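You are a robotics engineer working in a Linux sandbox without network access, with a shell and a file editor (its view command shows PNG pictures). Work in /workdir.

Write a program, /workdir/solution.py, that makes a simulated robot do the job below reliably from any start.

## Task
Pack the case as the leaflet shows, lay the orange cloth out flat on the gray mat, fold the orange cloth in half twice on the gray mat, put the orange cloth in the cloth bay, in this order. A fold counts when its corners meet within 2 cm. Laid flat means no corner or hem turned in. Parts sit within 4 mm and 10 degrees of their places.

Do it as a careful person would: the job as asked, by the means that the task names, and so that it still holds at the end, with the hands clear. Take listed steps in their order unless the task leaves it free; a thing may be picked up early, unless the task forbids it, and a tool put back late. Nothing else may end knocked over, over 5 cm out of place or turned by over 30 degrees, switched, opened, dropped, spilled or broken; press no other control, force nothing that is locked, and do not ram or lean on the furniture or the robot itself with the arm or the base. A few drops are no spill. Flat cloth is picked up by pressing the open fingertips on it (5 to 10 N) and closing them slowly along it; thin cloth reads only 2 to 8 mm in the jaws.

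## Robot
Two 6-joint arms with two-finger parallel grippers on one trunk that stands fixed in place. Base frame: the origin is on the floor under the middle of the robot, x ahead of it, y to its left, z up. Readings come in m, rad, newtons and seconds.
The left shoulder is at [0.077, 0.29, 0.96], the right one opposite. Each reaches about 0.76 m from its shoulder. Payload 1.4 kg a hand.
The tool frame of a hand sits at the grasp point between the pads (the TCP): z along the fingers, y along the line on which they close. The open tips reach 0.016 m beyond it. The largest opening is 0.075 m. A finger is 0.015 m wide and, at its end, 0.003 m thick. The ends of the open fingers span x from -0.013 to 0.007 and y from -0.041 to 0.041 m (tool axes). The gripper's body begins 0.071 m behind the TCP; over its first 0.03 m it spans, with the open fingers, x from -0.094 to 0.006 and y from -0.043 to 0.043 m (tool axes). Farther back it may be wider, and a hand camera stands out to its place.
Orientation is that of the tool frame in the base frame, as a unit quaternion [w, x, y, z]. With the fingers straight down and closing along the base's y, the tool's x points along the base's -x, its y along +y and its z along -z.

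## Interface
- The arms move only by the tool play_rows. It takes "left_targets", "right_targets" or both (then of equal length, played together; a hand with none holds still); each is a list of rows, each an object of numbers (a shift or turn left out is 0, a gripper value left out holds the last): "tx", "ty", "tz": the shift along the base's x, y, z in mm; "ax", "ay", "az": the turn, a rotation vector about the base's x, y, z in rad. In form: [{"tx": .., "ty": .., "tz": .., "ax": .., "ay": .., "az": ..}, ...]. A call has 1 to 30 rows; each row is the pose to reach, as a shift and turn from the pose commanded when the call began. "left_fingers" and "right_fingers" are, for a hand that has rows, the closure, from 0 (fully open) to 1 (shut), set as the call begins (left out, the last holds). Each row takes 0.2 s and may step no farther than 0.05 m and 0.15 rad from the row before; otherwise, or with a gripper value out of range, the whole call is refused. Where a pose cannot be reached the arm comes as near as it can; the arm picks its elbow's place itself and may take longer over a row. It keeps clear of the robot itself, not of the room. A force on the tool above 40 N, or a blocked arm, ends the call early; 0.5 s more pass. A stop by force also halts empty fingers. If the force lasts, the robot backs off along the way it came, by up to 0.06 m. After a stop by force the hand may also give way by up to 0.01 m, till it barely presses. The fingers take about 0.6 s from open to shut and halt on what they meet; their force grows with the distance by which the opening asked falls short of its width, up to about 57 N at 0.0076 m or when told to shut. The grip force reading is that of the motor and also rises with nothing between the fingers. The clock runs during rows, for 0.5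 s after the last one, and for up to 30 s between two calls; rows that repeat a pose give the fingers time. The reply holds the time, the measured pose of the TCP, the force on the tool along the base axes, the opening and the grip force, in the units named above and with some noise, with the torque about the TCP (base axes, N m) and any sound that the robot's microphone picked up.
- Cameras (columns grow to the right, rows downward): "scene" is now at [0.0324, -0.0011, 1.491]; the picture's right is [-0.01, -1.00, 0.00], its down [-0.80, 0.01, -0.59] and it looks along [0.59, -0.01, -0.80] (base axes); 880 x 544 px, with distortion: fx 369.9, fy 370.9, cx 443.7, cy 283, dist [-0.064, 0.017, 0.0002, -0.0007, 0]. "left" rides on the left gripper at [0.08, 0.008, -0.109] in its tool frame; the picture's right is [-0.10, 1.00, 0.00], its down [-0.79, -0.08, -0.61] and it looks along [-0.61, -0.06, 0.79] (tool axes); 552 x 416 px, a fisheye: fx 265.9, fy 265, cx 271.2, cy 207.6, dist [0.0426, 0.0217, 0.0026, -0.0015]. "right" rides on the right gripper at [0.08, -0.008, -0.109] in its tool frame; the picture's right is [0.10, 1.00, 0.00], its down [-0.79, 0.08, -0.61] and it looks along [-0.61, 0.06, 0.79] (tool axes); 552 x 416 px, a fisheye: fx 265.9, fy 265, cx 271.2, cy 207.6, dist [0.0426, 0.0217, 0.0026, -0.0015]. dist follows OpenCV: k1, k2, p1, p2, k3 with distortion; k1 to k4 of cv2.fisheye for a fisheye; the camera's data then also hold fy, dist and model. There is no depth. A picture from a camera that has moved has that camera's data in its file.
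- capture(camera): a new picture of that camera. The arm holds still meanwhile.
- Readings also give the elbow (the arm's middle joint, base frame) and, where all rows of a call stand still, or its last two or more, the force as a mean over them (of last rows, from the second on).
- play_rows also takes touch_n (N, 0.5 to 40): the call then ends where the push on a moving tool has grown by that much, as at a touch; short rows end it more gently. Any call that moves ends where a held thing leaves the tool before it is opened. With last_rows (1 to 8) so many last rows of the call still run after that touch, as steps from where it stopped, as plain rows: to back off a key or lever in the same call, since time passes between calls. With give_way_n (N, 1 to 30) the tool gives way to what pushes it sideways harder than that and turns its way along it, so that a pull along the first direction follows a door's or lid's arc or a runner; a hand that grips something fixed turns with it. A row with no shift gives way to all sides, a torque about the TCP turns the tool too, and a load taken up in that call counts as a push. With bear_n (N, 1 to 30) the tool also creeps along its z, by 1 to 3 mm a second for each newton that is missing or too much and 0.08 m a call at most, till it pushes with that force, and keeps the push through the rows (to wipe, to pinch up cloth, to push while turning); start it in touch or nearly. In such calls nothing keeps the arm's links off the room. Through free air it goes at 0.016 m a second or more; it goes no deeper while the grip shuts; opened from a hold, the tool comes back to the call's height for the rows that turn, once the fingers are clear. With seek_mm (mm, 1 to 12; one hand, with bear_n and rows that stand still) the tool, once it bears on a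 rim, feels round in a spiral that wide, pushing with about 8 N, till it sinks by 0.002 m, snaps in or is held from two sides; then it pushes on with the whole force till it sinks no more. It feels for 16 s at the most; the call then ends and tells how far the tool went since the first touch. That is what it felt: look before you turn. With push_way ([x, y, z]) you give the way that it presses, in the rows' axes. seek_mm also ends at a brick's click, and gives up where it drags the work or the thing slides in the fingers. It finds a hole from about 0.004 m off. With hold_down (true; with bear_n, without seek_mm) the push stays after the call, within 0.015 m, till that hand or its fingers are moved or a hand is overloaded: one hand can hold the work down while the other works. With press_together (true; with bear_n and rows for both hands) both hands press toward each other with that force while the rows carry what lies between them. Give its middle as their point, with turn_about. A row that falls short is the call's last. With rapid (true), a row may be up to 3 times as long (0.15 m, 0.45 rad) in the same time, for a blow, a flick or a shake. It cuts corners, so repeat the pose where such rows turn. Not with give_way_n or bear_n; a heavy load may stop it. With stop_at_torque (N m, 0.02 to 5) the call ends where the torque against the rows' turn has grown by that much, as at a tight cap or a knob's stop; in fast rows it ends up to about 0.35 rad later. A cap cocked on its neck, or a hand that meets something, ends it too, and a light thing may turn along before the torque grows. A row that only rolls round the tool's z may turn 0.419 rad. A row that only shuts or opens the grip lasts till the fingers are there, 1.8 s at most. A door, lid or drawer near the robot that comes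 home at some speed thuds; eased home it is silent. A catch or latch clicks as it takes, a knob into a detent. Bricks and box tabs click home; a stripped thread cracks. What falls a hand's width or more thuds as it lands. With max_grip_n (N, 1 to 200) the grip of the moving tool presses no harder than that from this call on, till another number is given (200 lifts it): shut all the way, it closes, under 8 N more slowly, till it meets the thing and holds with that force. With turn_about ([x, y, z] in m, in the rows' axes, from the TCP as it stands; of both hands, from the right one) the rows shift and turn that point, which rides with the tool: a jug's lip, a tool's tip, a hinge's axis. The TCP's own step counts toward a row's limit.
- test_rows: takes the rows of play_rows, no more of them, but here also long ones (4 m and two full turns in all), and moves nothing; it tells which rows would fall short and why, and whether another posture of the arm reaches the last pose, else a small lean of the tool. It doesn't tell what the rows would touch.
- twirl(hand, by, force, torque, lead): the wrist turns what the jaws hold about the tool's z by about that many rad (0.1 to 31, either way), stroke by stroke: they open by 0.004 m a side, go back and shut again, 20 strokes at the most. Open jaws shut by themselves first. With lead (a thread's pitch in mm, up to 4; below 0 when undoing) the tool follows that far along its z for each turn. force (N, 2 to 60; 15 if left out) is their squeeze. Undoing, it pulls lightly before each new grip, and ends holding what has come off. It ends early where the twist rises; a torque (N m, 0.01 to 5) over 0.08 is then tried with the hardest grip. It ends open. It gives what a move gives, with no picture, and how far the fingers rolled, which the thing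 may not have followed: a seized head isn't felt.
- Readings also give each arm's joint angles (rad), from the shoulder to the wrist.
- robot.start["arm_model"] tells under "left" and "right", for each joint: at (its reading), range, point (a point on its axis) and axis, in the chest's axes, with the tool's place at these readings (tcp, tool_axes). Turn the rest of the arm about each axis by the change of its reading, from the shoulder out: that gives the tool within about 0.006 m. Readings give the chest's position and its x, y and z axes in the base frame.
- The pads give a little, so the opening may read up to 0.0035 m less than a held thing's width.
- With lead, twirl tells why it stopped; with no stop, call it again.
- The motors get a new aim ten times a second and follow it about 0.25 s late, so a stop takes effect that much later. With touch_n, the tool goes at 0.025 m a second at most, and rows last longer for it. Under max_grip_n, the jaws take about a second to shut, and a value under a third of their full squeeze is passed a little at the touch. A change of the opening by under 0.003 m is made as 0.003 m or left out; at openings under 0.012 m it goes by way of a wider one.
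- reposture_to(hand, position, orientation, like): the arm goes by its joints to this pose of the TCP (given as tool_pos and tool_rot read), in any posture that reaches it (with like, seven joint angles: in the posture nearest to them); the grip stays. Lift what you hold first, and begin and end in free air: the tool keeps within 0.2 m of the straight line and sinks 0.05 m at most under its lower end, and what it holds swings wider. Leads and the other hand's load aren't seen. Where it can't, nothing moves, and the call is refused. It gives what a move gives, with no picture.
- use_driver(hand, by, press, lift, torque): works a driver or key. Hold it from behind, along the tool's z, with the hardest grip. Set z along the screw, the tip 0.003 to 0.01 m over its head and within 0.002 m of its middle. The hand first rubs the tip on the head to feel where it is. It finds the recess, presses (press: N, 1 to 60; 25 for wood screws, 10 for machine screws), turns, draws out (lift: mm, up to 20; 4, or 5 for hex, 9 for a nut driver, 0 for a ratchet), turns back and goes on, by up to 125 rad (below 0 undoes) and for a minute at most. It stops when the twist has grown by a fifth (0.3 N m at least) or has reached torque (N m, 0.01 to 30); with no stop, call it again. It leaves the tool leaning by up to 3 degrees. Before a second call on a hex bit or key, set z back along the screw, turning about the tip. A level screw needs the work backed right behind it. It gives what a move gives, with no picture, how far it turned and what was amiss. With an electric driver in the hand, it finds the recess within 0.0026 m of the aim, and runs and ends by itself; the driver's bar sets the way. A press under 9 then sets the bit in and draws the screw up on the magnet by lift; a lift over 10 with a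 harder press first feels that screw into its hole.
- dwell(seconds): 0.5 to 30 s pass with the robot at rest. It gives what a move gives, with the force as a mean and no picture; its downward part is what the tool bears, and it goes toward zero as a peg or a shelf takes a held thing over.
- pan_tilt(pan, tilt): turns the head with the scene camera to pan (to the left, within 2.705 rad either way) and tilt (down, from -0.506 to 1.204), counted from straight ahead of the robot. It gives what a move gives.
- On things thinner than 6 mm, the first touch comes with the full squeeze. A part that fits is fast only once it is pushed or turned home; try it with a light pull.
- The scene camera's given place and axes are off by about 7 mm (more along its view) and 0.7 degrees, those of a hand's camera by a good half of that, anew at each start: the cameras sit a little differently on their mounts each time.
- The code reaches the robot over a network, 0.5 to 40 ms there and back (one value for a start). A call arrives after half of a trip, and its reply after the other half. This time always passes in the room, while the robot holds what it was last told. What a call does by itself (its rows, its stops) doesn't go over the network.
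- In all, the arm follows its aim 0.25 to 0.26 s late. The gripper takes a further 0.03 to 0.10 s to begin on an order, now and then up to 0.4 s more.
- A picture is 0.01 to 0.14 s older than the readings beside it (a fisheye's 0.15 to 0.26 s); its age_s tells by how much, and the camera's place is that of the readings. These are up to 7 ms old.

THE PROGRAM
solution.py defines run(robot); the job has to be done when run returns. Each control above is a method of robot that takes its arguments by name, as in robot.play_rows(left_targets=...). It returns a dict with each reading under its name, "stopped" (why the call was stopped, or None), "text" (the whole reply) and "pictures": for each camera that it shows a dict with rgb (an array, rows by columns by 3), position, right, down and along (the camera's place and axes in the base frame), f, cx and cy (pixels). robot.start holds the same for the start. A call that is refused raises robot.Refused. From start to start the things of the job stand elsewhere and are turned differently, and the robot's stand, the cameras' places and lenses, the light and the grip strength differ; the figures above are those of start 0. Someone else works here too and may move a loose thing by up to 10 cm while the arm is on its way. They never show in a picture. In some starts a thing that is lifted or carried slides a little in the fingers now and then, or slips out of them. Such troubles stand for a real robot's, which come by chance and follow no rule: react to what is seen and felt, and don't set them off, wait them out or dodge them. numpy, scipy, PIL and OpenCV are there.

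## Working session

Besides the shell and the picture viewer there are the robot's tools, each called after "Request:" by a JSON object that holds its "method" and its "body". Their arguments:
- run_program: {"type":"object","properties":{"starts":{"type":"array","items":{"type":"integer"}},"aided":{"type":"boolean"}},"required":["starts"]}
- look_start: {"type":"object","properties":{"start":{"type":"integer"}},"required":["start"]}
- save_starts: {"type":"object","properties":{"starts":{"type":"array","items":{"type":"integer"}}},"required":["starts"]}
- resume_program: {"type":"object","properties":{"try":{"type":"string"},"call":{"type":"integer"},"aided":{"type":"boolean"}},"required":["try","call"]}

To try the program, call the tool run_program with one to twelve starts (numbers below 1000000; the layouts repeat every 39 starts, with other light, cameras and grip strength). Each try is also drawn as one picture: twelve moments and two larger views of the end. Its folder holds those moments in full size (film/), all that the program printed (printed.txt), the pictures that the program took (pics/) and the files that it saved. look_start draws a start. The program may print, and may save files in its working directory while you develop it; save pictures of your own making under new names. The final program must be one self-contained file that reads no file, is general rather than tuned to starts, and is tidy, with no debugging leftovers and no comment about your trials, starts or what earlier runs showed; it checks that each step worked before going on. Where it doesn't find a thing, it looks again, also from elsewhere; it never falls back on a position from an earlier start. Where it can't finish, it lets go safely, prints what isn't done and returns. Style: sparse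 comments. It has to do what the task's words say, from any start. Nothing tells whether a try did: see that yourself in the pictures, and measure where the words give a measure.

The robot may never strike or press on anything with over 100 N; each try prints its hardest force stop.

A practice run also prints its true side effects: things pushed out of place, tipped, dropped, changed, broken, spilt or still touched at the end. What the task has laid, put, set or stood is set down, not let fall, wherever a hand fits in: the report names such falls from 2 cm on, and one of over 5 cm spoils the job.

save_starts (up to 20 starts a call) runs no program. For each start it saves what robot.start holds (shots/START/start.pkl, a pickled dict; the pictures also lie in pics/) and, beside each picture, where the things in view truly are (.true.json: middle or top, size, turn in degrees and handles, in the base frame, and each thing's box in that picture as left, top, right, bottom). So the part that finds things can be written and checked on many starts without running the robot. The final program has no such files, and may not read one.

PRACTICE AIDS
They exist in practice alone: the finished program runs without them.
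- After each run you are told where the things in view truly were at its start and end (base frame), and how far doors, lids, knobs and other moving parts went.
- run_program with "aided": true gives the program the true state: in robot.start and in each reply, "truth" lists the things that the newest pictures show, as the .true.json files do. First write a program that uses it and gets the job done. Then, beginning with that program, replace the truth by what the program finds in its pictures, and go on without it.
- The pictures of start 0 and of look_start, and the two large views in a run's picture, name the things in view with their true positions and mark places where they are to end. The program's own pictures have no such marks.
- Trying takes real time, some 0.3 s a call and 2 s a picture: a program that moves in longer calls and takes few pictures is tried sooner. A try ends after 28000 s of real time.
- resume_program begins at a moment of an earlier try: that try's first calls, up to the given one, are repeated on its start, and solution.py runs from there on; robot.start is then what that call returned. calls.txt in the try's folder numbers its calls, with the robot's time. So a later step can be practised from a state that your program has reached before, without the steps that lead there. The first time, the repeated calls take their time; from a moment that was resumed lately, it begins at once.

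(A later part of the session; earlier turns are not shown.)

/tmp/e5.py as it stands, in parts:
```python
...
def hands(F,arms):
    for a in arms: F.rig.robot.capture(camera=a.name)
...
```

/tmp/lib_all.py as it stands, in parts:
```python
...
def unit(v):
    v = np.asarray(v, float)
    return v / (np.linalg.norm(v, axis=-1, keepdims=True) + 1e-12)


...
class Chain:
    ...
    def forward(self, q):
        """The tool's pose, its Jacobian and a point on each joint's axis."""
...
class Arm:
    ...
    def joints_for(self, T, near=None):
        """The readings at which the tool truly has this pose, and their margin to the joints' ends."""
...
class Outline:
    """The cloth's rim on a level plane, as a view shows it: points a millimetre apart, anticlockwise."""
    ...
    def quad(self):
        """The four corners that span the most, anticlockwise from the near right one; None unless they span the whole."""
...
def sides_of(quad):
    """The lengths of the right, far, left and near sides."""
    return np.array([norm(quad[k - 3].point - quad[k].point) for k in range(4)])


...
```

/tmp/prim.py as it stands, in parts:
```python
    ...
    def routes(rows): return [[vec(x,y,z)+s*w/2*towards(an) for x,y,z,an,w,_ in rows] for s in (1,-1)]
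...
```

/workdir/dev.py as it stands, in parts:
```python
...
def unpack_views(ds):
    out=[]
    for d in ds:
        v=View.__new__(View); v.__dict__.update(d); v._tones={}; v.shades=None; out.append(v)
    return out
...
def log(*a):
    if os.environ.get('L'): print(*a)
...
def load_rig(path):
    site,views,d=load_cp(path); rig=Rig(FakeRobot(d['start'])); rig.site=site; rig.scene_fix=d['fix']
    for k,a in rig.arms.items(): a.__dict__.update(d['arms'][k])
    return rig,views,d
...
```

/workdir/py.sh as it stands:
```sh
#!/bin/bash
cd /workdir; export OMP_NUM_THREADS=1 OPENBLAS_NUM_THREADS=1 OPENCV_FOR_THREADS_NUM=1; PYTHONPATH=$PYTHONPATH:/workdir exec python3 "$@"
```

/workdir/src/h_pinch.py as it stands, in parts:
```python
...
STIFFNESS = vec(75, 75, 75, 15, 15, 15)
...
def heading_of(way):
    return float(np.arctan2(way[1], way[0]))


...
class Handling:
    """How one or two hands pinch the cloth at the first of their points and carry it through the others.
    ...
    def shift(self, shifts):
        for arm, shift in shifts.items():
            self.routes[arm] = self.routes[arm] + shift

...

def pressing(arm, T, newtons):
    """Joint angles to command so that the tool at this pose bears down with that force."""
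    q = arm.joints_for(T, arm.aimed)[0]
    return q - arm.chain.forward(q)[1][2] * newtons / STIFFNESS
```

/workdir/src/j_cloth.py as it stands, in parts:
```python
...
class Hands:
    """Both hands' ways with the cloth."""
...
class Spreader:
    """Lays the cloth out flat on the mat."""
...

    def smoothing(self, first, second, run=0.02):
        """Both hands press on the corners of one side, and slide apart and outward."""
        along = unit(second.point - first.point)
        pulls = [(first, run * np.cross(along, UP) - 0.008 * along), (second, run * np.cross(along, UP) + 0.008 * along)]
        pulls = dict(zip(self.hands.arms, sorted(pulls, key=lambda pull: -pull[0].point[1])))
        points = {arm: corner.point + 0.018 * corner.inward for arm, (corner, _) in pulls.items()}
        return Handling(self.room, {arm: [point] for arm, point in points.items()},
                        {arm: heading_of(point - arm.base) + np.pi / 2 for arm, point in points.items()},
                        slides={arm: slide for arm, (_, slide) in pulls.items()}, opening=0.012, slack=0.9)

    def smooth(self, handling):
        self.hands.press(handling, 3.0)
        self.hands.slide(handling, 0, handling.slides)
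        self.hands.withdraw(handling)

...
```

```bash
cd /workdir && python3 - <<'EOF'
s=open('src/h_pinch.py').read()
old=s[s.index('def pressing('):]
new='''def pressing(arm, T, force):
    """Joint angles to command so that the tool at this pose pushes with that force."""
    q = arm.joints_for(T, arm.aimed)[0]
    return q + force @ arm.chain.forward(q)[1][:3] / STIFFNESS
'''
s=s.replace(old,new)
open('src/h_pinch.py','w').write(s)
s=open('src/j_cloth.py').read()
old=s[s.index('    def smoothing(self'):s.index('    def smooth(self')]
new='''    def smoothing(self, pulls):
        """Both hands press on a corner each and slide it by a shift."""
        options = []
        for arms in (self.hands.arms, self.hands.arms[::-1]):
            chosen = {arm: pulls[arms.index(arm)] for arm in self.hands.arms}
            points = {arm: corner.point + 0.018 * corner.inward for arm, (corner, _) in chosen.items()}
            options.append(Handling(self.room, {arm: [point] for arm, point in points.items()},
                                    {arm: heading_of(point - arm.base) + np.pi / 2 for arm, point in points.items()},
                                    slides={arm: shift for arm, (_, shift) in chosen.items()}, opening=0.012, slack=1.5))
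        log('   smoothing', [round(h.cost, 1) for h in options])  # DEV
        return min(options, key=lambda handling: handling.cost)

'''
s=s.replace(old,new)
open('src/j_cloth.py','w').write(s)
EOF
cat > /tmp/t1.py <<'EOF'
from dev import *
import re
for s in (0,1,7,8,11,14,19,32):
    rig,views,d=load_rig('runs/032_start%d/cp_smooth.pkl'%s); H=Hands(rig,[]); S=Spreader(H); V=pickle.load(open('runs/032_start%d/views.pkl'%s,'rb')); c=max(k for k in V if k!='site')-2; o=Outline(unpack_views([V[c]])[0],rig.site); q=o.quad()
    print('==',s,[c.point[:2].round(2).tolist() for c in q],sides_of(q))
    for k in (0,2):
        a,b=q[k],q[k+1]; u=unit(b.point-a.point); t=time.time()
        h=S.smoothing([(a,-0.008*u),(b,0.014*u)] if k==0 else [(a,-0.014*u),(b,0.008*u)])
        if np.isfinite(h.cost): print([(x.name,h.routes[x][0][:2].round(2).tolist(),h.angles[x][0].round(2).tolist()) for x in h.arms],round(time.time()-t,1))
EOF
L=1 ./py.sh /tmp/t1.py
```

```text
== 0 [[0.26, -0.05], [0.51, -0.02], [0.5, 0.25], [0.26, 0.22]] [0.2462 0.2645 0.2403 0.2655]
   smoothing [0.4, 0.3]
[('left', [0.49, -0.01], [-0.62, 0.3, 0.0]), ('right', [0.27, -0.03], [1.4, 0.15, 0.0])] 0.9
   smoothing [0.4, inf]
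[('left', [0.49, 0.23], [-0.66, 0.15, 0.0]), ('right', [0.28, 0.21], [1.17, 0.45, 0.0])] 0.2
== 1 [[0.21, -0.05], [0.47, -0.06], [0.45, 0.21], [0.25, 0.17]] [0.2546 0.2641 0.2041 0.2286]
   smoothing [1.7, inf]
[('left', [0.22, -0.04], [-0.12, -0.3, 0.0]), ('right', [0.45, -0.04], [-1.06, -0.3, 0.0])] 5.3
   smoothing [0.3, 1.4]
[('left', [0.44, 0.19], [-0.78, 0.0, 0.0]), ('right', [0.26, 0.16], [1.67, 0.3, 0.0])] 1.2
== 7 [[0.23, -0.06], [0.47, -0.05], [0.47, 0.21], [0.22, 0.2]] [0.2428 0.2645 0.2542 0.26  ]
   smoothing [0.8, 0.5]
[('left', [0.46, -0.04], [-1.2, 0.45, 0.0]), ('right', [0.24, -0.05], [1.44, 0.0, 0.0])] 1.7
   smoothing [0.7, 1.8]
[('left', [0.46, 0.2], [-0.24, -0.15, 0.0]), ('right', [0.24, 0.18], [-0.92, -0.3, 0.0])] 3.3
== 8 [[0.23, 0.0], [0.48, 0.02], [0.48, 0.28], [0.22, 0.27]] [0.2501 0.2647 0.2583 0.2681]
   smoothing [0.9, 1.3]
[('left', [0.24, 0.02], [1.13, -0.3, 0.0]), ('right', [0.46, 0.03], [1.19, 0.3, 0.0])] 5.1
   smoothing [inf, inf]
== 11 [[0.23, -0.09], [0.46, -0.09], [0.46, 0.15], [0.23, 0.17]] [0.2276 0.2444 0.2263 0.2614]
   smoothing [0.4, 0.6]
[('left', [0.25, -0.08], [-1.61, 0.3, 0.0]), ('right', [0.45, -0.08], [1.01, 0.0, 0.0])] 1.7
   smoothing [0.9, 1.0]
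[('left', [0.44, 0.14], [-0.89, 0.15, 0.0]), ('right', [0.24, 0.16], [1.69, 0.72, 0.0])] 2.7
== 14 [[0.21, -0.05], [0.47, -0.04], [0.45, 0.22], [0.2, 0.19]] [0.2543 0.2601 0.2474 0.2405]
   smoothing [0.8, 1.8]
[('left', [0.23, -0.04], [1.03, -0.3, 0.0]), ('right', [0.46, -0.03], [0.6, 0.15, 0.0])] 5.1
   smoothing [1.7, inf]
[('left', [0.44, 0.2], [-0.75, 0.0, 0.0]), ('right', [0.22, 0.18], [-0.39, -0.3, 0.0])] 4.2
== 19 [[0.27, -0.07], [0.53, -0.04], [0.51, 0.23], [0.25, 0.19]] [0.2583 0.2654 0.2594 0.262 ]
   smoothing [0.4, 0.4]
[('left', [0.28, -0.06], [-1.01, 0.45, 0.0]), ('right', [0.51, -0.03], [0.54, 0.3, 0.0])] 0.7
   smoothing [0.3, inf]
[('left', [0.5, 0.21], [-0.2, 0.15, 0.0]), ('right', [0.26, 0.18], [1.17, 0.45, 0.0])] 0.2
== 32 [[0.22, -0.09], [0.49, -0.09], [0.47, 0.16], [0.21, 0.16]] [0.2645 0.2525 0.2591 0.2488]
   smoothing [1.7, 1.6]
[('left', [0.47, -0.08], [-0.74, 0.45, 0.0]), ('right', [0.24, -0.08], [-0.74, -0.3, 0.0])] 6.0
   smoothing [2.1, 1.6]
[('left', [0.22, 0.15], [0.9, -0.3, 0.0]), ('right', [0.46, 0.15], [0.85, 0.6, 0.0])] 5.6
```

```bash
cd /workdir && for r in 027 029 024; do echo "#### $r"; awk '/^def experiment/{p=1} p' runs/${r}_start7/solution.py | cut -c1-330; done; ls runs/029_start7/*.pkl; grep -E "TRUE" runs/029_start7/log.txt | sed 's/  */ /g; s/, /,/g' | cut -c1-140 | tail -14
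```

```text
#### 027
def experiment(robot):
    rig,_=restore(robot,'/workdir/runs/017_start7/cp_s4.pkl'); F=Folder(rig); L,R=rig.left,rig.right
    o=F.survey(); trues(F,o); fl,fr,nr,nl=quad(o)
    grips={L:grip(fl,fr),R:grip(fr,fl)}; ends={L:grip(nl,nr),R:grip(nr,nl)}
    for a,g in grips.items(): g.point=g.point+(0.022-0.015-FROM_HEM)*g.into+0.002*g.along
    H=Handling(F.room,{a:arc(g.point,ends[a].point+(0.024-FROM_HEM)*ends[a].into+0.002*ends[a].along,0.105) for a,g in grips.items()},{a:g.closing for a,g in grips.items()},slack=0.3)
    shut(F,H); shots(F,'pinched'); F.carry(H,range(1,8),0.03); shots(F,'arrived',H.arms)
    iron(F,H,{a:g.into for a,g in grips.items()},{a:-0.014*g.along for a,g in grips.items()},0.028); F.withdraw(H)
    o=F.survey(); trues(F,o); checkpoint('f1',rig)
    fl,fr,nr,nl=quad(o); into=-unit(fr.point+nr.point-fl.point-nl.point); J=0.034
    p=(fr.point*0.3+nr.point*0.7)+(J/2-0.006)*into; q=(fl.point*0.29+nl.point*0.71)-(0.033+J/2)*into
    H=Handling(F.room,{L:arc(p,q,0.1,0.008)},{L:heading_of(into)},opening=J,slack=0.15); rolled(H,L,into,0.04)
    plough(F,H,{L:into},{L:J/2},3); shots(F,'pinched',H.arms); F.carry(H,range(1,8),0.02); shots(F,'arrived',H.arms)
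    sweep(F,H,{L:into},0.02,0.04,0.0)
    o=F.survey(); trues(F,o); checkpoint('f2',rig)
#### 029
def experiment(robot):
    rig,_=restore(robot,'/workdir/runs/024_start7/cp_f2.pkl'); F=Folder(rig); L,R=rig.left,rig.right
    rig.scene(); own=true_cloth(rig)[0]; c=own[3]*(1,1,0)+TABLE_Z*UP; d=unit(vec(1,-1,0))
    pat(F,L,c+0.022*d+0.004*UP,heading_of(d),0.022,5)
    H=Handling(F.room,{L:[c+0.026*d+0.004*UP]},{L:heading_of(d)},slack=0.15); shut(F,H,5); shots(F,'repinched',H.arms)
    rig.play({L:[pressing(L,H.pose(L,0,-0.004*UP),3)]*2},free=False); rig.hold([L],0.034,1); shots(F,'opened',H.arms)
    rig.play(rig.lines(H.poses([0],0.05*UP),0.02,1),free=False); shots(F,'set',[L])
    rig.hold([L],None,30); shots(F,'later',[L])
#### 024
def experiment(robot):
    rig,_=restore(robot,'/workdir/runs/017_start7/cp_s4.pkl'); F=Folder(rig); L,R=rig.left,rig.right
    o=F.survey(); trues(F,o); fl,fr,nr,nl=quad(o)
    grips={L:grip(fl,fr),R:grip(fr,fl)}; ends={L:grip(nl,nr),R:grip(nr,nl)}
    for a,g in grips.items(): g.point=g.point+(0.022-0.015-FROM_HEM)*g.into+0.012*g.along
    H=Handling(F.room,{a:arc(g.point,ends[a].point+(0.024-FROM_HEM)*ends[a].into+0.012*ends[a].along,0.105) for a,g in grips.items()},{a:g.closing for a,g in grips.items()},slack=0.3)
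    shut(F,H); shots(F,'pinched'); F.carry(H,range(1,8),0.03); shots(F,'arrived')
    sweep(F,H,{a:g.into for a,g in grips.items()},0.02,0.035,-0.001)
    o=F.survey(); trues(F,o); checkpoint('f1',rig)
    fl,fr,nr,nl=quad(o); into=-unit(fr.point+nr.point-fl.point-nl.point); J=0.03
    p=(fr.point*0.44+nr.point*0.56)+(J/2-0.004)*into; q=(fl.point*0.42+nl.point*0.58)-(0.034+J/2)*into
    H=Handling(F.room,{R:arc(p,q,0.1,0.008)},{R:heading_of(into)},opening=J,slack=0.15); rolled(H,R,into,0.04)
    plough(F,H,{R:into},{R:J/2},3); shots(F,'pinched',H.arms); F.carry(H,range(1,8),0.02); shots(F,'arrived',H.arms)
    sweep(F,H,{R:into},0.02,0.04,0.0)
    o=F.survey(); trues(F,o); checkpoint('f2',rig)
    fl,fr,nr,nl=quad(o); into=-unit(fr.point+nr.point-fl.point-nl.point); J=0.044
    p=(fr.point*0.42+nr.point*0.58)+(J/2-0.004)*into; bay=apply(rig.site.poses['case'],vec(*BAY,BAY_Z)[:3])
    end=bay+vec(-0.008,-0.036,0); start=bay+vec(-0.008,0.07,0)
    route=rising(p,vec(*start[:2],BAY_Z+0.16))[:4]; route[2][2]=TABLE_Z+0.07; route[3]=p+(start-p)*(0.35,0.35,0)+0.13*UP
    route=np.array(route+[start+0.135*UP]+trailing(start,end,0.11)[1:])-J/2*into*np.r_[0,np.ones(11)][:,None]
    route[-1][2]+=0.003
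    H=Handling(F.room,{R:route},{R:heading_of(into)},opening=J,slack=0.15); rolled(H,R,into,0.07)
    plough(F,H,{R:into},{R:J/2},4); shots(F,'pinched',H.arms); F.carry(H,range(1,5),0.02,0); shots(F,'top',H.arms); F.carry(H,range(5,12),0.02); shots(F,'arrived',H.arms)
    for k in (1,2): rig.play({R:[pressing(R,H.pose(R,-1,-into*0.011*k-0.005*UP),3)]},J*k/2,free=False)
    shots(F,'opened',H.arms); rig.play(rig.lines(H.poses([-1],0.08*UP-0.02*into),rest=1)); shots(F,'up',H.arms); rig.park([R]); shots(F,'end')
runs/029_start7/rec.pkl
runs/029_start7/views.pkl
[145 0s] TRUE open 0.2500 top 0.7670 corners [[-161,166,10],[-162,173,11],[-154,164,24],[-161,169,2]]
[151 234s] pressing TRUE open 0.2600 top 0.7670 corners [[-164,166,1],[-168,173,1],[-161,168,2],[-161,169,0]]
[154 235s] patted TRUE open 0.2500 top 0.7670 corners [[-163,166,6],[-165,173,6],[-159,167,16],[-161,169,2]]
[164 248s] repinched TRUE open 0.2400 top 0.7620 corners [[-162,161,2],[-167,163,1],[-149,152,4],[-158,165,1]]
[168 250s] opened TRUE open 0.2600 top 0.7650 corners [[-167,167,2],[-175,172,2],[-145,161,4],[-163,171,1]]
[171 252s] set TRUE open 0.2600 top 0.7640 corners [[-166,167,4],[-173,173,2],[-157,165,11],[-163,171,1]]
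[174 259s] later TRUE open 0.2600 top 0.7640 corners [[-166,167,4],[-173,173,2],[-157,165,11],[-163,171,1]]
```

```bash
cd /workdir && wc -l src/*.py devtail.py && cat src/h_pinch.py
```

```text
   246 src/a_geom.py
   268 src/b_edges.py
   421 src/c_arm.py
   131 src/d_parts.py
   168 src/e_find.py
   157 src/f_plan.py
   387 src/g_pack.py
   165 src/h_pinch.py
   107 src/i_outline.py
   266 src/j_cloth.py
    71 devtail.py
  2387 total


NIB, JAWS = vec(0.0, 0.0, 0.014), 0.03
STIFFNESS = vec(75, 75, 75, 15, 15, 15)
# The hand as balls (tool x, y, z, radius), and the arm's as shares of its links (link, share, radius).
HAND_BALLS = np.array([(x, y, -0.085, 0.026) for x in (-0.076, -0.044, -0.012) for y in (-0.032, 0.0, 0.032)]
                      + [(-0.044, 0, -0.135, 0.04), (-0.03, 0, -0.045, 0.038), (-0.008, 0, -0.008, 0.022),
                         (0.045, 0, -0.118, 0.01), (0.086, 0, -0.116, 0.016)])
ARM_BALLS = ((0, 0.3, 0.055), (0, 0.65, 0.055), (1, 0.0, 0.055), (1, 0.35, 0.045), (1, 0.7, 0.045), (2, 0.0, 0.05),
             (2, 1.0, 0.053))
RADII = np.r_[HAND_BALLS[:, 3], [ball[2] for ball in ARM_BALLS]].astype(np.float32)
LEANS, ROLLS = (-0.3, -0.15, 0.0, 0.15, 0.3, 0.45, 0.6, 0.72), (-0.5, -0.25, 0.0, 0.25, 0.5)


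def heading_of(way):
    return float(np.arctan2(way[1], way[0]))


def towards(angle):
    return vec(np.cos(angle), np.sin(angle), 0.0)


def nib_poses(point, angles):
    """For rows of yaw, lean and roll: the tool's poses that have the lowest edge of the shut fingertips at the point."""
    R = Rotation.from_euler("ZYX", np.reshape(angles, (-1, 3)) * (1, -1, -1)).as_matrix() @ DOWN
    T = np.tile(np.eye(4), (len(R), 1, 1))
    T[:, :3, :3] = R
    T[:, :3, 3] = point - R @ NIB - (R[:, 2] @ (FINGER_FACE[:2] - NIB).T).min(1)[:, None] * UP
    return T


def balls_of(arm, T):
    """The middles of the balls that stand for the arm, for each of the tool's poses."""
    joints = arm.chain.postures(T)[2]
    links = [joints[:, k] * (1 - share) + joints[:, k + 1] * share for k, share, _ in ARM_BALLS]
    hand = HAND_BALLS[:, :3] @ T[:, :3, :3].transpose(0, 2, 1) + T[:, None, :3, 3]
    return np.concatenate([hand, np.stack(links, 1)], 1).astype(np.float32)


def arms_apart(first, second):
    """The least gap between two arms, for each pose of the one with each of the other."""
    a, b = first.reshape(-1, 3) - first[0, 0], second.reshape(-1, 3) - first[0, 0]
    distance = np.sqrt(np.maximum(dot(a, a)[:, None] + dot(b, b) - 2 * a @ b.T, 0))
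    return (distance.reshape(len(first), len(RADII), len(second), -1) - RADII[:, None, None] - RADII).min((1, 3))


class Stances:
    """The ways in which a hand can have its tips at a point and slide on: rows of yaw, lean and roll, each with a cost."""

    def __init__(self, arm, point, angles, cost, slide=None):
        self.arm, self.point, self.slides = arm, point, [np.zeros(3)] + ([] if slide is None else [slide])
        margin = np.min([self._margins(nib_poses(point + slide, angles)) for slide in self.slides], 0)
        cost = cost + 0.4 * (np.maximum(0.3 - margin, 0) / 0.25) ** 2
        keep = np.flatnonzero(margin > 0.07)
        keep = keep[np.argsort(cost[keep])][:120]
        self.angles, self.T, self.cost = angles[keep], nib_poses(point, angles)[keep], cost[keep]

    def _margins(self, T):
        q, bend, _ = self.arm.chain.postures(T)
        q, limits = q - self.arm.errors[:6], self.arm.chain.limits
        return np.minimum(np.minimum(q - limits[:, 0], limits[:, 1] - q).min(1), bend - 0.34)

    def sound(self, k, room, opening, rise):
        near, poses = room.around(self.point, 0.3), [shifted(self.T[k], slide) for slide in self.slides]
        return (all(room.clearance(T, opening, near)[0] > 0.009 and room.over_case(T, opening) and self.arm.ease(T) > 0
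                    for T in poses) and (not rise or self.arm.ease(shifted(poses[-1], rise * UP)) > -0.03))


def best_stances(choices, room, opening, rise=0.0):
    """The cheapest stance of each hand that keeps it clear of the room and the other arm, and the cost of them."""
    if not all(len(choice.cost) for choice in choices):
        return None, np.inf
    total = choices[0].cost[:, None] + (choices[1].cost if len(choices) > 1 else 0.0)
    if len(choices) > 1:
        apart = arms_apart(*(balls_of(choice.arm, choice.T) for choice in choices))
        total = np.where(apart > 0.02, total + (np.maximum(0.045 - apart, 0) / 0.02) ** 2, np.inf)
    while np.isfinite(total.min()):
        picks = np.unravel_index(np.argmin(total), total.shape)
        unsound = [n for n, choice in enumerate(choices) if not choice.sound(picks[n], room, opening, rise)]
        if not unsound:
            return [choice.angles[k] for choice, k in zip(choices, picks)], float(total.min())
        for n in unsound:
            np.moveaxis(total, n, 0)[picks[n]] = np.inf
    return None, np.inf


class Handling:
    """How one or two hands pinch the cloth at the first of their points and carry it through the others.

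    closings are the headings along which the fingers should close, turns how far the cloth has turned at each point;
    held gives the stances of hands that hold it already, slides how far they go on from the last point."""

    def __init__(self, room, routes, closings=None, turns=None, held=None, slides=None, opening=JAWS, slack=0.45,
                 rolls=ROLLS):
        self.arms, self.opening, self.slides, self.rolls, self.cost = list(routes), opening, slides or {}, rolls, np.inf
        self.routes = {arm: np.array(route) for arm, route in routes.items()}
        self.count = len(self.routes[self.arms[0]])
        self.turns = turns or {arm: np.zeros(self.count) for arm in self.arms}
        starts = [([held[arm] for arm in self.arms], 0.0)] if held else self._starts(room, closings, slack)
        for first, cost in starts:
            angles, cost = self._follow(room, first, cost)
            if cost < self.cost:
                self.cost, self.angles = cost, {arm: np.array(angles)[:, n] for n, arm in enumerate(self.arms)}

    def _starts(self, room, closings, slack):
        grid = np.array(list(itertools.product(np.linspace(-slack, slack, 7), LEANS, (0.0,))))
        cost = (grid[:, 0] / slack) ** 2 + (grid[:, 1] / 0.9) ** 2
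        slides = self.slides if self.count == 1 else {}
        choices = [[Stances(arm, self.routes[arm][0], grid + (wrap(closings[arm] + turn), 0, 0), cost, slides.get(arm))
                    for turn in (-np.pi / 2, np.pi / 2)] for arm in self.arms]
        return sorted((best_stances(both, room, self.opening, 0.03) for both in itertools.product(*choices)),
                      key=lambda start: start[1])

    def _follow(self, room, first, total):
        angles = [first]
        for k in range(1, self.count):
            if total >= self.cost:
                return None, np.inf
            choices, last = [], k == self.count - 1
            for n, arm in enumerate(self.arms):
                wanted, before = vec(first[n][0] + self.turns[arm][k], 0, 0), angles[-1][n]
                steps = np.r_[-0.8, -0.4, -0.2, 0, 0.2, 0.4, 0.8, wanted[0] - before[0] + vec(-0.3, -0.15, 0, 0.15, 0.3)]
                options = np.array(list(itertools.product(before[0] + steps[np.abs(steps) < 1.1], LEANS, self.rolls)))
                change = options - before - (self.turns[arm][k] - self.turns[arm][k - 1], 0, 0)
                cost = ((options - wanted) / ((0.25, 0.8, 0.1) if last else (0.8, 1.0, 0.7))) ** 2 + (change / 0.9) ** 2
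                choices.append(Stances(arm, self.routes[arm][k], options, cost.sum(1), self.slides.get(arm) if last else None))
            picks, cost = best_stances(choices, room, self.opening if last else 0.0, 0.03 * last)
            angles.append(picks)
            total += cost * (1 if last else 1 / self.count)
        return angles, total

    def dip(self, arm, way, roll):
        """Rolls the hand at its first point, so that the finger on this side is the lower one."""
        self.angles[arm][0, 2] += roll
        across = self.pose(arm, 0)[:3, 1]
        if across[2] * (across @ way) > 0:
            self.angles[arm][0, 2] -= 2 * roll

    def shift(self, shifts):
        for arm, shift in shifts.items():
            self.routes[arm] = self.routes[arm] + shift

    def pose(self, arm, k, shift=0.0):
        return nib_poses(self.routes[arm][k] + shift, self.angles[arm][k])[0]

    def poses(self, keys, shift=0.0):
        return {arm: [self.pose(arm, k, shift) for k in keys] for arm in self.arms}

    def above(self, room, k, height, back=0.0):
        """Poses over one of the points, drawn back toward the shoulders, turned as little as may be from those there."""
        grid = np.array(list(itertools.product((-0.3, 0, 0.3), LEANS, ROLLS)))
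        choices = []
        for arm in self.arms:
            options = grid + (self.angles[arm][k][0], 0, 0)
            way = (self.routes[arm][k] - arm.base) * (1, 1, 0)
            point = self.routes[arm][k] + height * UP - unit(way) * np.clip(norm(way) - 0.27, 0, back)
            choices.append(Stances(arm, point, options, np.sum((options - self.angles[arm][k]) ** 2, 1) / 0.2))
        picks = best_stances(choices, room, self.opening)[0] or [self.angles[arm][k] for arm in self.arms]
        return {choice.arm: nib_poses(choice.point, row)[0] for choice, row in zip(choices, picks)}


def pressing(arm, T, force):
    """Joint angles to command so that the tool at this pose pushes with that force."""
    q = arm.joints_for(T, arm.aimed)[0]
    return q + force @ arm.chain.forward(q)[1][:3] / STIFFNESS
```

```bash
cd /workdir && cat src/j_cloth.py
```

```text
SIDE, FROM_HEM, FROM_SIDE, EMPTY = 0.265, 0.023, 0.012, 0.0006


def curve(start, end, height, shape):
    """Points from the start to the end, by rows of the share of the way and the share of the height."""
    runs, heights = np.array(shape, float).T
    return start + np.outer(runs, end - start) + np.outer(heights * height, UP)


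RISING = ((0, 0), (0, 0.12), (0.1, 0.4), (0.3, 0.7), (0.6, 0.95), (1, 1))
TRAILING = ((0, 1), (0, 0.91), (0.17, 0.82), (0.35, 0.71), (0.57, 0.53), (0.8, 0.32), (1.07, 0.11), (1.06, 0.08), (1, 0))
TURNING = ((0, 0), (0.08, 0.25), (0.24, 0.62), (0.42, 0.94), (0.58, 1), (0.74, 0.72), (0.9, 0.3), (1, 0))


class Grip:
    """Where to pinch a corner so that the ridge in the fingers runs along its hem to the next corner, or the last."""

    def __init__(self, corner, onward):
        self.along = unit(corner.inward + (1 if onward else -1) * np.cross(corner.inward, UP))
        self.into = unit(corner.inward - (1 if onward else -1) * np.cross(corner.inward, UP))
        self.point = corner.point + FROM_HEM * self.into + FROM_SIDE * self.along


class Hands:
    """Both hands' ways with the cloth."""

    def __init__(self, rig, bodies):
        guard = np.mgrid[0.176:0.177, -0.44:0.441:0.011, TABLE_Z:0.87:0.012].reshape(3, -1).T
        self.rig, self.site, self.room = rig, rig.site, Room(rig.site, [guard, *bodies])
        self.arms = (rig.left, rig.right)
        self.mat = rig.site.poses["mat"][:3, 3] + TABLE_Z * UP
        self.outline, self.wary = None, True

    def stand_by(self, arms):
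        """Sends the hands to the sides of the mat, where their cameras look at it."""
        grid = np.array(list(itertools.product((-0.9, -0.6, -0.3, 0, 0.3, 0.6, 0.9), (-0.3, -0.15, 0, 0.2), ROLLS)))
        cost = np.sum(((grid - (0, -0.3, 0)) / (0.6, 0.25, 0.7)) ** 2, 1)
        posts = [Stances(arm, vec(min(self.mat[0], 0.38), self.mat[1] + 0.02 + 0.32 * arm.side, 1.01),
                         grid - (arm.side * np.pi / 2, 0, 0), cost) for arm in arms]
        self.rig.go({post.arm: post.T[0] for post in posts}, OPEN)

    def survey(self, sides=False):
        self.outline = Outline(self.rig.scene(), self.site)
        self.truth = true_cloth(self.rig)  # DEV
        if sides:
            self.outline.compare([Outline(self.rig.look(arm), self.site) for arm in self.arms])
        log('area %.3f' % (self.outline.area / SIDE ** 2), ' '.join('%s(%d,%d a%d f%.1f p%d)' % ('x' if self.truth is None or self.truth[0] is None or (d := np.linalg.norm((self.truth[0] - c.point)[:, :2], axis=1)).min() > 0.01 else d.argmin(), *(c.point - self.mat)[:2] * 1000, np.degrees(c.angle), c.flaw, c.parallax * 1000) for c in self.outline.corners), (sides_of(q) * 1000).astype(int) if (q := self.outline.quad()) else '')  # DEV
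        return self.outline

    @staticmethod
    def check(stopped):
        if stopped:
            raise Setback(stopped)

    def bear(self, handling, k, steps, opening=None):
        """Presses down near one of the points, by steps of a shift for each hand and a force."""
        self.rig.play({arm: [pressing(arm, handling.pose(arm, k, shifts.get(arm, 0) - 0.002 * UP), newtons)
                             for shifts, newtons in steps] for arm in handling.arms}, opening, free=False)

    def press(self, handling, newtons):
        """Comes down on the first points, unless the cloth no longer lies there as it was seen."""
        rig, arms = self.rig, handling.arms
        if not np.isfinite(handling.cost):
            raise Setback("the cloth is out of reach")
        log('press', [(a.name, ((handling.routes[a][0] - self.mat) * 1000).astype(int)[:2].tolist(), handling.angles[a][0].round(2).tolist(), handling.angles[a][-1].round(2).tolist()) for a in arms], 'cost', handling.cost)  # DEV
        self.check(rig.go(handling.above(self.room, 0, 0.17, 0.06), handling.opening))
        self.check(rig.play(rig.lines({arm: [T] for arm, T in handling.above(self.room, 0, 0.09).items()}, 0.03, 1)))
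        change = max(self.outline.mismatch(rig.look(arm), handling.routes[arm][0], 0.05) for arm in arms)
        log('  change', change)  # DEV
        self.check(rig.play(rig.lines({arm: [handling.pose(arm, 0, height * UP) for height in (0.03, 0.012, 0.005)]
                                       for arm in arms}, 0.03, 1)))
        self.bear(handling, 0, [({}, newtons * share) for share in (0, 0.5, 1, 1)])
        for a in arms: log('  pressed', a.name, 'miss', (gap(handling.pose(a, 0), a.T) * 1000).round(1)[:3], 'F', a.force)  # DEV
        for a in arms * PICS: rig.robot.capture(camera=a.name)  # DEV

    def shut(self, handling, k=0, inward=None, newtons=7.0):
        """Closes the pressing fingers; given the way inward, the outer ones alone move and plough up all the layers."""
        steps = 1 if inward is None else int(np.ceil(handling.opening / 0.011))
        shifts = {arm: way * handling.opening / 2 for arm, way in (inward or {}).items()}
        for share in np.arange(1, steps + 1) / steps:
            self.bear(handling, k, [({arm: shift * share for arm, shift in shifts.items()}, newtons)],
                      handling.opening * (1 - share))
        handling.shift(shifts)

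    def pinch(self, handling, inward=None):
        self.press(handling, 7.0)
        self.shut(handling, 0, inward)
        self.rig.play(self.rig.lines(handling.poses([0], 0.001 * UP), rest=1), free=False)
        for a in handling.arms: log('  shut', a.name, a.width, a.squeeze)  # DEV
        for a in handling.arms * PICS: self.rig.robot.capture(camera=a.name)  # DEV
        if any(arm.width < EMPTY for arm in handling.arms):
            self.open_out(handling, 0, {arm: -way for arm, way in (inward or {}).items()})
            self.withdraw(handling, 0)
            raise Setback("the cloth was not pinched")

    def carry(self, handling, first=1, last=None, step=0.025):
        """Follows the routes; after a stop, from the next point on."""
        last = handling.count - 1 if last is None else last
        self.check(not np.isfinite(handling.cost) and "the way is out of reach")
        for _ in range(3):
            stopped = self.rig.play(self.rig.lines(handling.poses(range(first, last + 1)), step, 1))
            for a in handling.arms: log('  carried', a.name, a.width, a.squeeze, 'miss', (gap(handling.pose(a, last), a.T) * 1000).round(1)[:3], 'F', a.force)  # DEV
            if not stopped:
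                return
            nearest = np.argmin(sum(np.linalg.norm(route - arm.at, axis=1) for arm, route in handling.routes.items()))
            first = int(np.clip(nearest + 1, first, last))
        raise Setback(stopped)

    def open_out(self, handling, k, outward, newtons=3.0):
        """Bears down and opens so that the outer fingers alone move, which draws the ridges flat."""
        handling.shift({arm: (self.site.floor(route[k]) - route[k][2]) * UP for arm, route in handling.routes.items()})
        self.bear(handling, k, [({}, 0), ({}, newtons)])
        for a in handling.arms * PICS: self.rig.robot.capture(camera=a.name)  # DEV
        shifts = {arm: way * handling.opening / 2 for arm, way in outward.items()}
        for share in (0.5, 1):
            self.bear(handling, k, [({arm: shift * share for arm, shift in shifts.items()}, newtons)], handling.opening * share)
        handling.shift(shifts)
        for a in handling.arms * PICS: self.rig.robot.capture(camera=a.name)  # DEV

    def slide(self, handling, k, shifts, newtons=3.0):
        count = int(np.ceil(max(map(norm, shifts.values())) / 0.006))
        self.bear(handling, k, [({arm: shift * share for arm, shift in shifts.items()}, newtons)
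                                for share in np.r_[np.linspace(0, 1, count + 1), 1]])
        for a in handling.arms: log('  slid', a.name, ((apply(a.T, NIB) - handling.routes[a][k]) * 1000).round(), (shifts[a] * 1000).round(), a.force)  # DEV
        handling.shift({arm: 0.7 * shift for arm, shift in shifts.items()})

    def withdraw(self, handling, k=-1):
        rig, arms = self.rig, handling.arms
        near, far = handling.above(self.room, k, 0.09), handling.above(self.room, k, 0.17, 0.06)
        rig.play(rig.lines({arm: [handling.pose(arm, k, 0.03 * UP), near[arm], far[arm]] for arm in arms}))
        self.stand_by(arms)


class Spreader:
    """Lays the cloth out flat on the mat."""

    def __init__(self, hands):
        self.hands, self.rig, self.room = hands, hands.rig, hands.room
        x, y = hands.mat[0], np.clip(0.065, hands.mat[1] - 0.055, hands.mat[1] + 0.055)
        near = max(0.26, x - 0.145)
        self.courses = {1: (vec(min(x + 0.19, near + 0.3), y, TABLE_Z), vec(near, y, TABLE_Z)),
                        -1: (vec(max(0.2, x - 0.21), y, TABLE_Z), vec(min(x + 0.125, 0.51), y, TABLE_Z))}
        self.drawn = None

    def dragging(self, grip, goal, partner):
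        """One hand presses on a corner and slides it over the table, till its hem points to another place."""
        shares = np.linspace(0, 1, 4)
        turns = shares * wrap(heading_of(partner - goal) - heading_of(grip.along))
        route = np.linspace(grip.point + 0.005 * (grip.along - grip.into), goal, 4)
        return min((Handling(self.room, {arm: route}, {arm: heading_of(route[1] - arm.base) - turns[-1] / 2 + np.pi / 2},
                             {arm: turns}, opening=0.014, slack=0.6, rolls=(0,)) for arm in self.hands.arms),
                   key=lambda handling: handling.cost)

    def drag(self, handling):
        (arm,), rig = handling.arms, self.rig
        self.hands.press(handling, 4.0)
        marks = [shifted(T, -0.002 * UP) for T in handling.poses(range(handling.count))[arm]]
        path = [pressing(arm, nudged(T, share * gap(T, on)), 4.0) for T, on, count in zip(marks, marks[1:], rig.counts(marks, 0.012))
                for share in np.arange(1, count + 1) / count]
        rig.play({arm: path + path[-1:]}, free=False)
        log('  dragged', ((apply(arm.T, NIB) - handling.routes[arm][-1]) * 1000).round(), arm.force)  # DEV
        self.hands.withdraw(handling)

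    def lifting(self, left, right):
        """Both hands take a corner each and lift the cloth, to lay it so that the same face is up at these corners."""
        grips = dict(zip(self.hands.arms, (left, right)))
        ahead = vec(np.sign(np.cross(left.along, left.into)[2]), 0, 0)
        span = min(norm(left.point - right.point), SIDE - 2 * FROM_SIDE - 0.02)
        start, end = self.courses[ahead[0]]
        routes, turns = {}, {}
        for arm, grip in grips.items():
            beside = vec(0, arm.side * span / 2, 0)
            routes[arm] = [*curve(grip.point, 0.7 * start + 0.3 * end + beside, SIDE * 1.04, RISING),
                           0.4 * start + 0.6 * end + beside + 0.12 * UP, end + beside + (0, 0.01 * arm.side, 0) - 0.015 * ahead]
            turns[arm] = vec(0, 0, 0.25, 0.6, 0.9, 1, 1, 1) * wrap(-arm.side * np.pi / 2 - heading_of(grip.along))
        handling = Handling(self.room, routes, {arm: heading_of(grip.into) for arm, grip in grips.items()}, turns, slack=0.3)
        handling.ahead = ahead
        return handling

    def stretch(self, handling):
        """Moves the hands apart till the cloth between them holds them back; returns how far apart they are then."""
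        rig, (left, right) = self.rig, handling.arms
        span = norm(handling.routes[left][5] - handling.routes[right][5])
        for more in np.arange(0.012, 0.36 - span, 0.012):
            poses = {arm: handling.pose(arm, 5, (0, arm.side * more / 2, 0)) for arm in handling.arms}
            stopped = rig.play(rig.lines({arm: [T] for arm, T in poses.items()}, rest=1), free=False)
            behind = sum(arm.side * (apply(poses[arm], NIB) - apply(arm.T, NIB))[1] for arm in handling.arms)
            if stopped or behind > 0.009 or min(left.width, right.width) < EMPTY:
                log('   stretch', span + more, 'behind', behind, left.width, right.width)  # DEV
                return span + more - behind
        return 0.36

    def lay(self, lift):
        hands, arms = self.hands, lift.arms
        hands.pinch(lift)
        hands.carry(lift, 1, 5, 0.03)
        span = max(self.stretch(lift), 0.21)
        for _ in range(PICS): self.rig.scene(); true_cloth(self.rig, 'hanging')  # DEV
        (start, end), routes, rest = self.courses[lift.ahead[0]], {}, {}
        for arm in arms:
            beside = vec(0, arm.side * (span / 2 - 0.001), 0.002)
            routes[arm] = [lift.routes[arm][5] * (1, 0, 1) + (0, start[1] + beside[1], 0),
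                           *curve(start + beside, end + beside, SIDE - 0.002, TRAILING)]
            rest[arm] = np.full(len(routes[arm]), lift.angles[arm][0, 0] + lift.turns[arm][5] - lift.angles[arm][5, 0])
        down = Handling(self.room, routes, turns=rest, held={arm: lift.angles[arm][5] for arm in arms},
                        slides={arm: -0.022 * lift.ahead for arm in arms})
        log('down', down.cost, [down.angles[a][[1, -1]].round(2).tolist() for a in down.arms] if np.isfinite(down.cost) else '')  # DEV
        hands.carry(down, 1, 1)
        if HOOK: HOOK(self, down)  # DEV
        hands.carry(down, 2, step=0.04)
        for _ in range(PICS): self.rig.scene(); true_cloth(self.rig, 'landed')  # DEV
        hands.open_out(down, -1, {arm: -lift.ahead for arm in arms})
        hands.slide(down, -1, {arm: -0.008 * lift.ahead + (0, 0.008 * arm.side, 0) for arm in arms})
        hands.withdraw(down)

    def smoothing(self, pulls):
        """Both hands press on a corner each and slide it by a shift."""
        options = []
        for arms in (self.hands.arms, self.hands.arms[::-1]):
            chosen = {arm: pulls[arms.index(arm)] for arm in self.hands.arms}
            points = {arm: corner.point + 0.018 * corner.inward for arm, (corner, _) in chosen.items()}
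            options.append(Handling(self.room, {arm: [point] for arm, point in points.items()},
                                    {arm: heading_of(point - arm.base) + np.pi / 2 for arm, point in points.items()},
                                    slides={arm: shift for arm, (_, shift) in chosen.items()}, opening=0.012, slack=1.5))
        log('   smoothing', [round(h.cost, 1) for h in options])  # DEV
        return min(options, key=lambda handling: handling.cost)

    def smooth(self, handling):
        self.hands.press(handling, 3.0)
        self.hands.slide(handling, 0, handling.slides)
        self.hands.withdraw(handling)

    def pairs(self, outline):
        """Pairs of corners that may be the ends of one hem, the likeliest first, each with its doubt."""
        ranked = [(pair[0].doubt + pair[1].doubt + abs(outline.along(*pair) - 0.25) / 0.035
                   - (4 if self.drawn and norm(pair[self.drawn[0]].point - self.drawn[1]) < 0.05 else 0), *pair)
                  for pair in itertools.permutations(outline.corners, 2)
                  if 0.07 < norm(pair[0].point - pair[1].point) < 1.45 * SIDE]
        return sorted(ranked, key=lambda pair: pair[0])

    def rearrange(self, outline):
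        """Lifts and lays the cloth by its likeliest hem, or first draws that hem within reach of both hands."""
        best, pairs = (np.inf, None), self.pairs(outline)[:4]
        log('pairs', [(round(float(d), 1), outline.corners.index(a), outline.corners.index(b)) for d, a, b in pairs])  # DEV
        for doubt, first, second in pairs:
            if doubt >= best[0]:
                break
            grips = Grip(first, True), Grip(second, False)
            lift = min(self.lifting(*grips), self.lifting(*grips[::-1]), key=lambda handling: handling.cost)
            log('  lift', lift.cost)  # DEV
            options = [(doubt + 0.1 * lift.cost, self.lay, lift, None)]
            if lift.cost > 4 and outline.area < 0.6 * SIDE ** 2:
                k = int(np.argmin([grip.point[1] for grip in grips]))
                left = grips[1 - k].point
                goal = vec(np.clip(left[0] + 0.06, 0.3, 0.43), max(min(left[1] - 0.22, 0.02), self.hands.mat[1] - 0.16), TABLE_Z)
                if norm(goal - grips[k].point) > 0.05:
                    drag = self.dragging(grips[k], goal, left)
                    options.append((doubt + (1.2 if self.drawn else 0.4) + 0.02 * drag.cost, self.drag, drag, (k, goal)))
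            best = min(best, *options, key=lambda option: option[0])
        if best[1] is None:
            raise Setback("no corner of the cloth is in reach")
        log('DO', best[1].__name__, best[0])  # DEV
        self.drawn = best[3]
        best[1](best[2])
```

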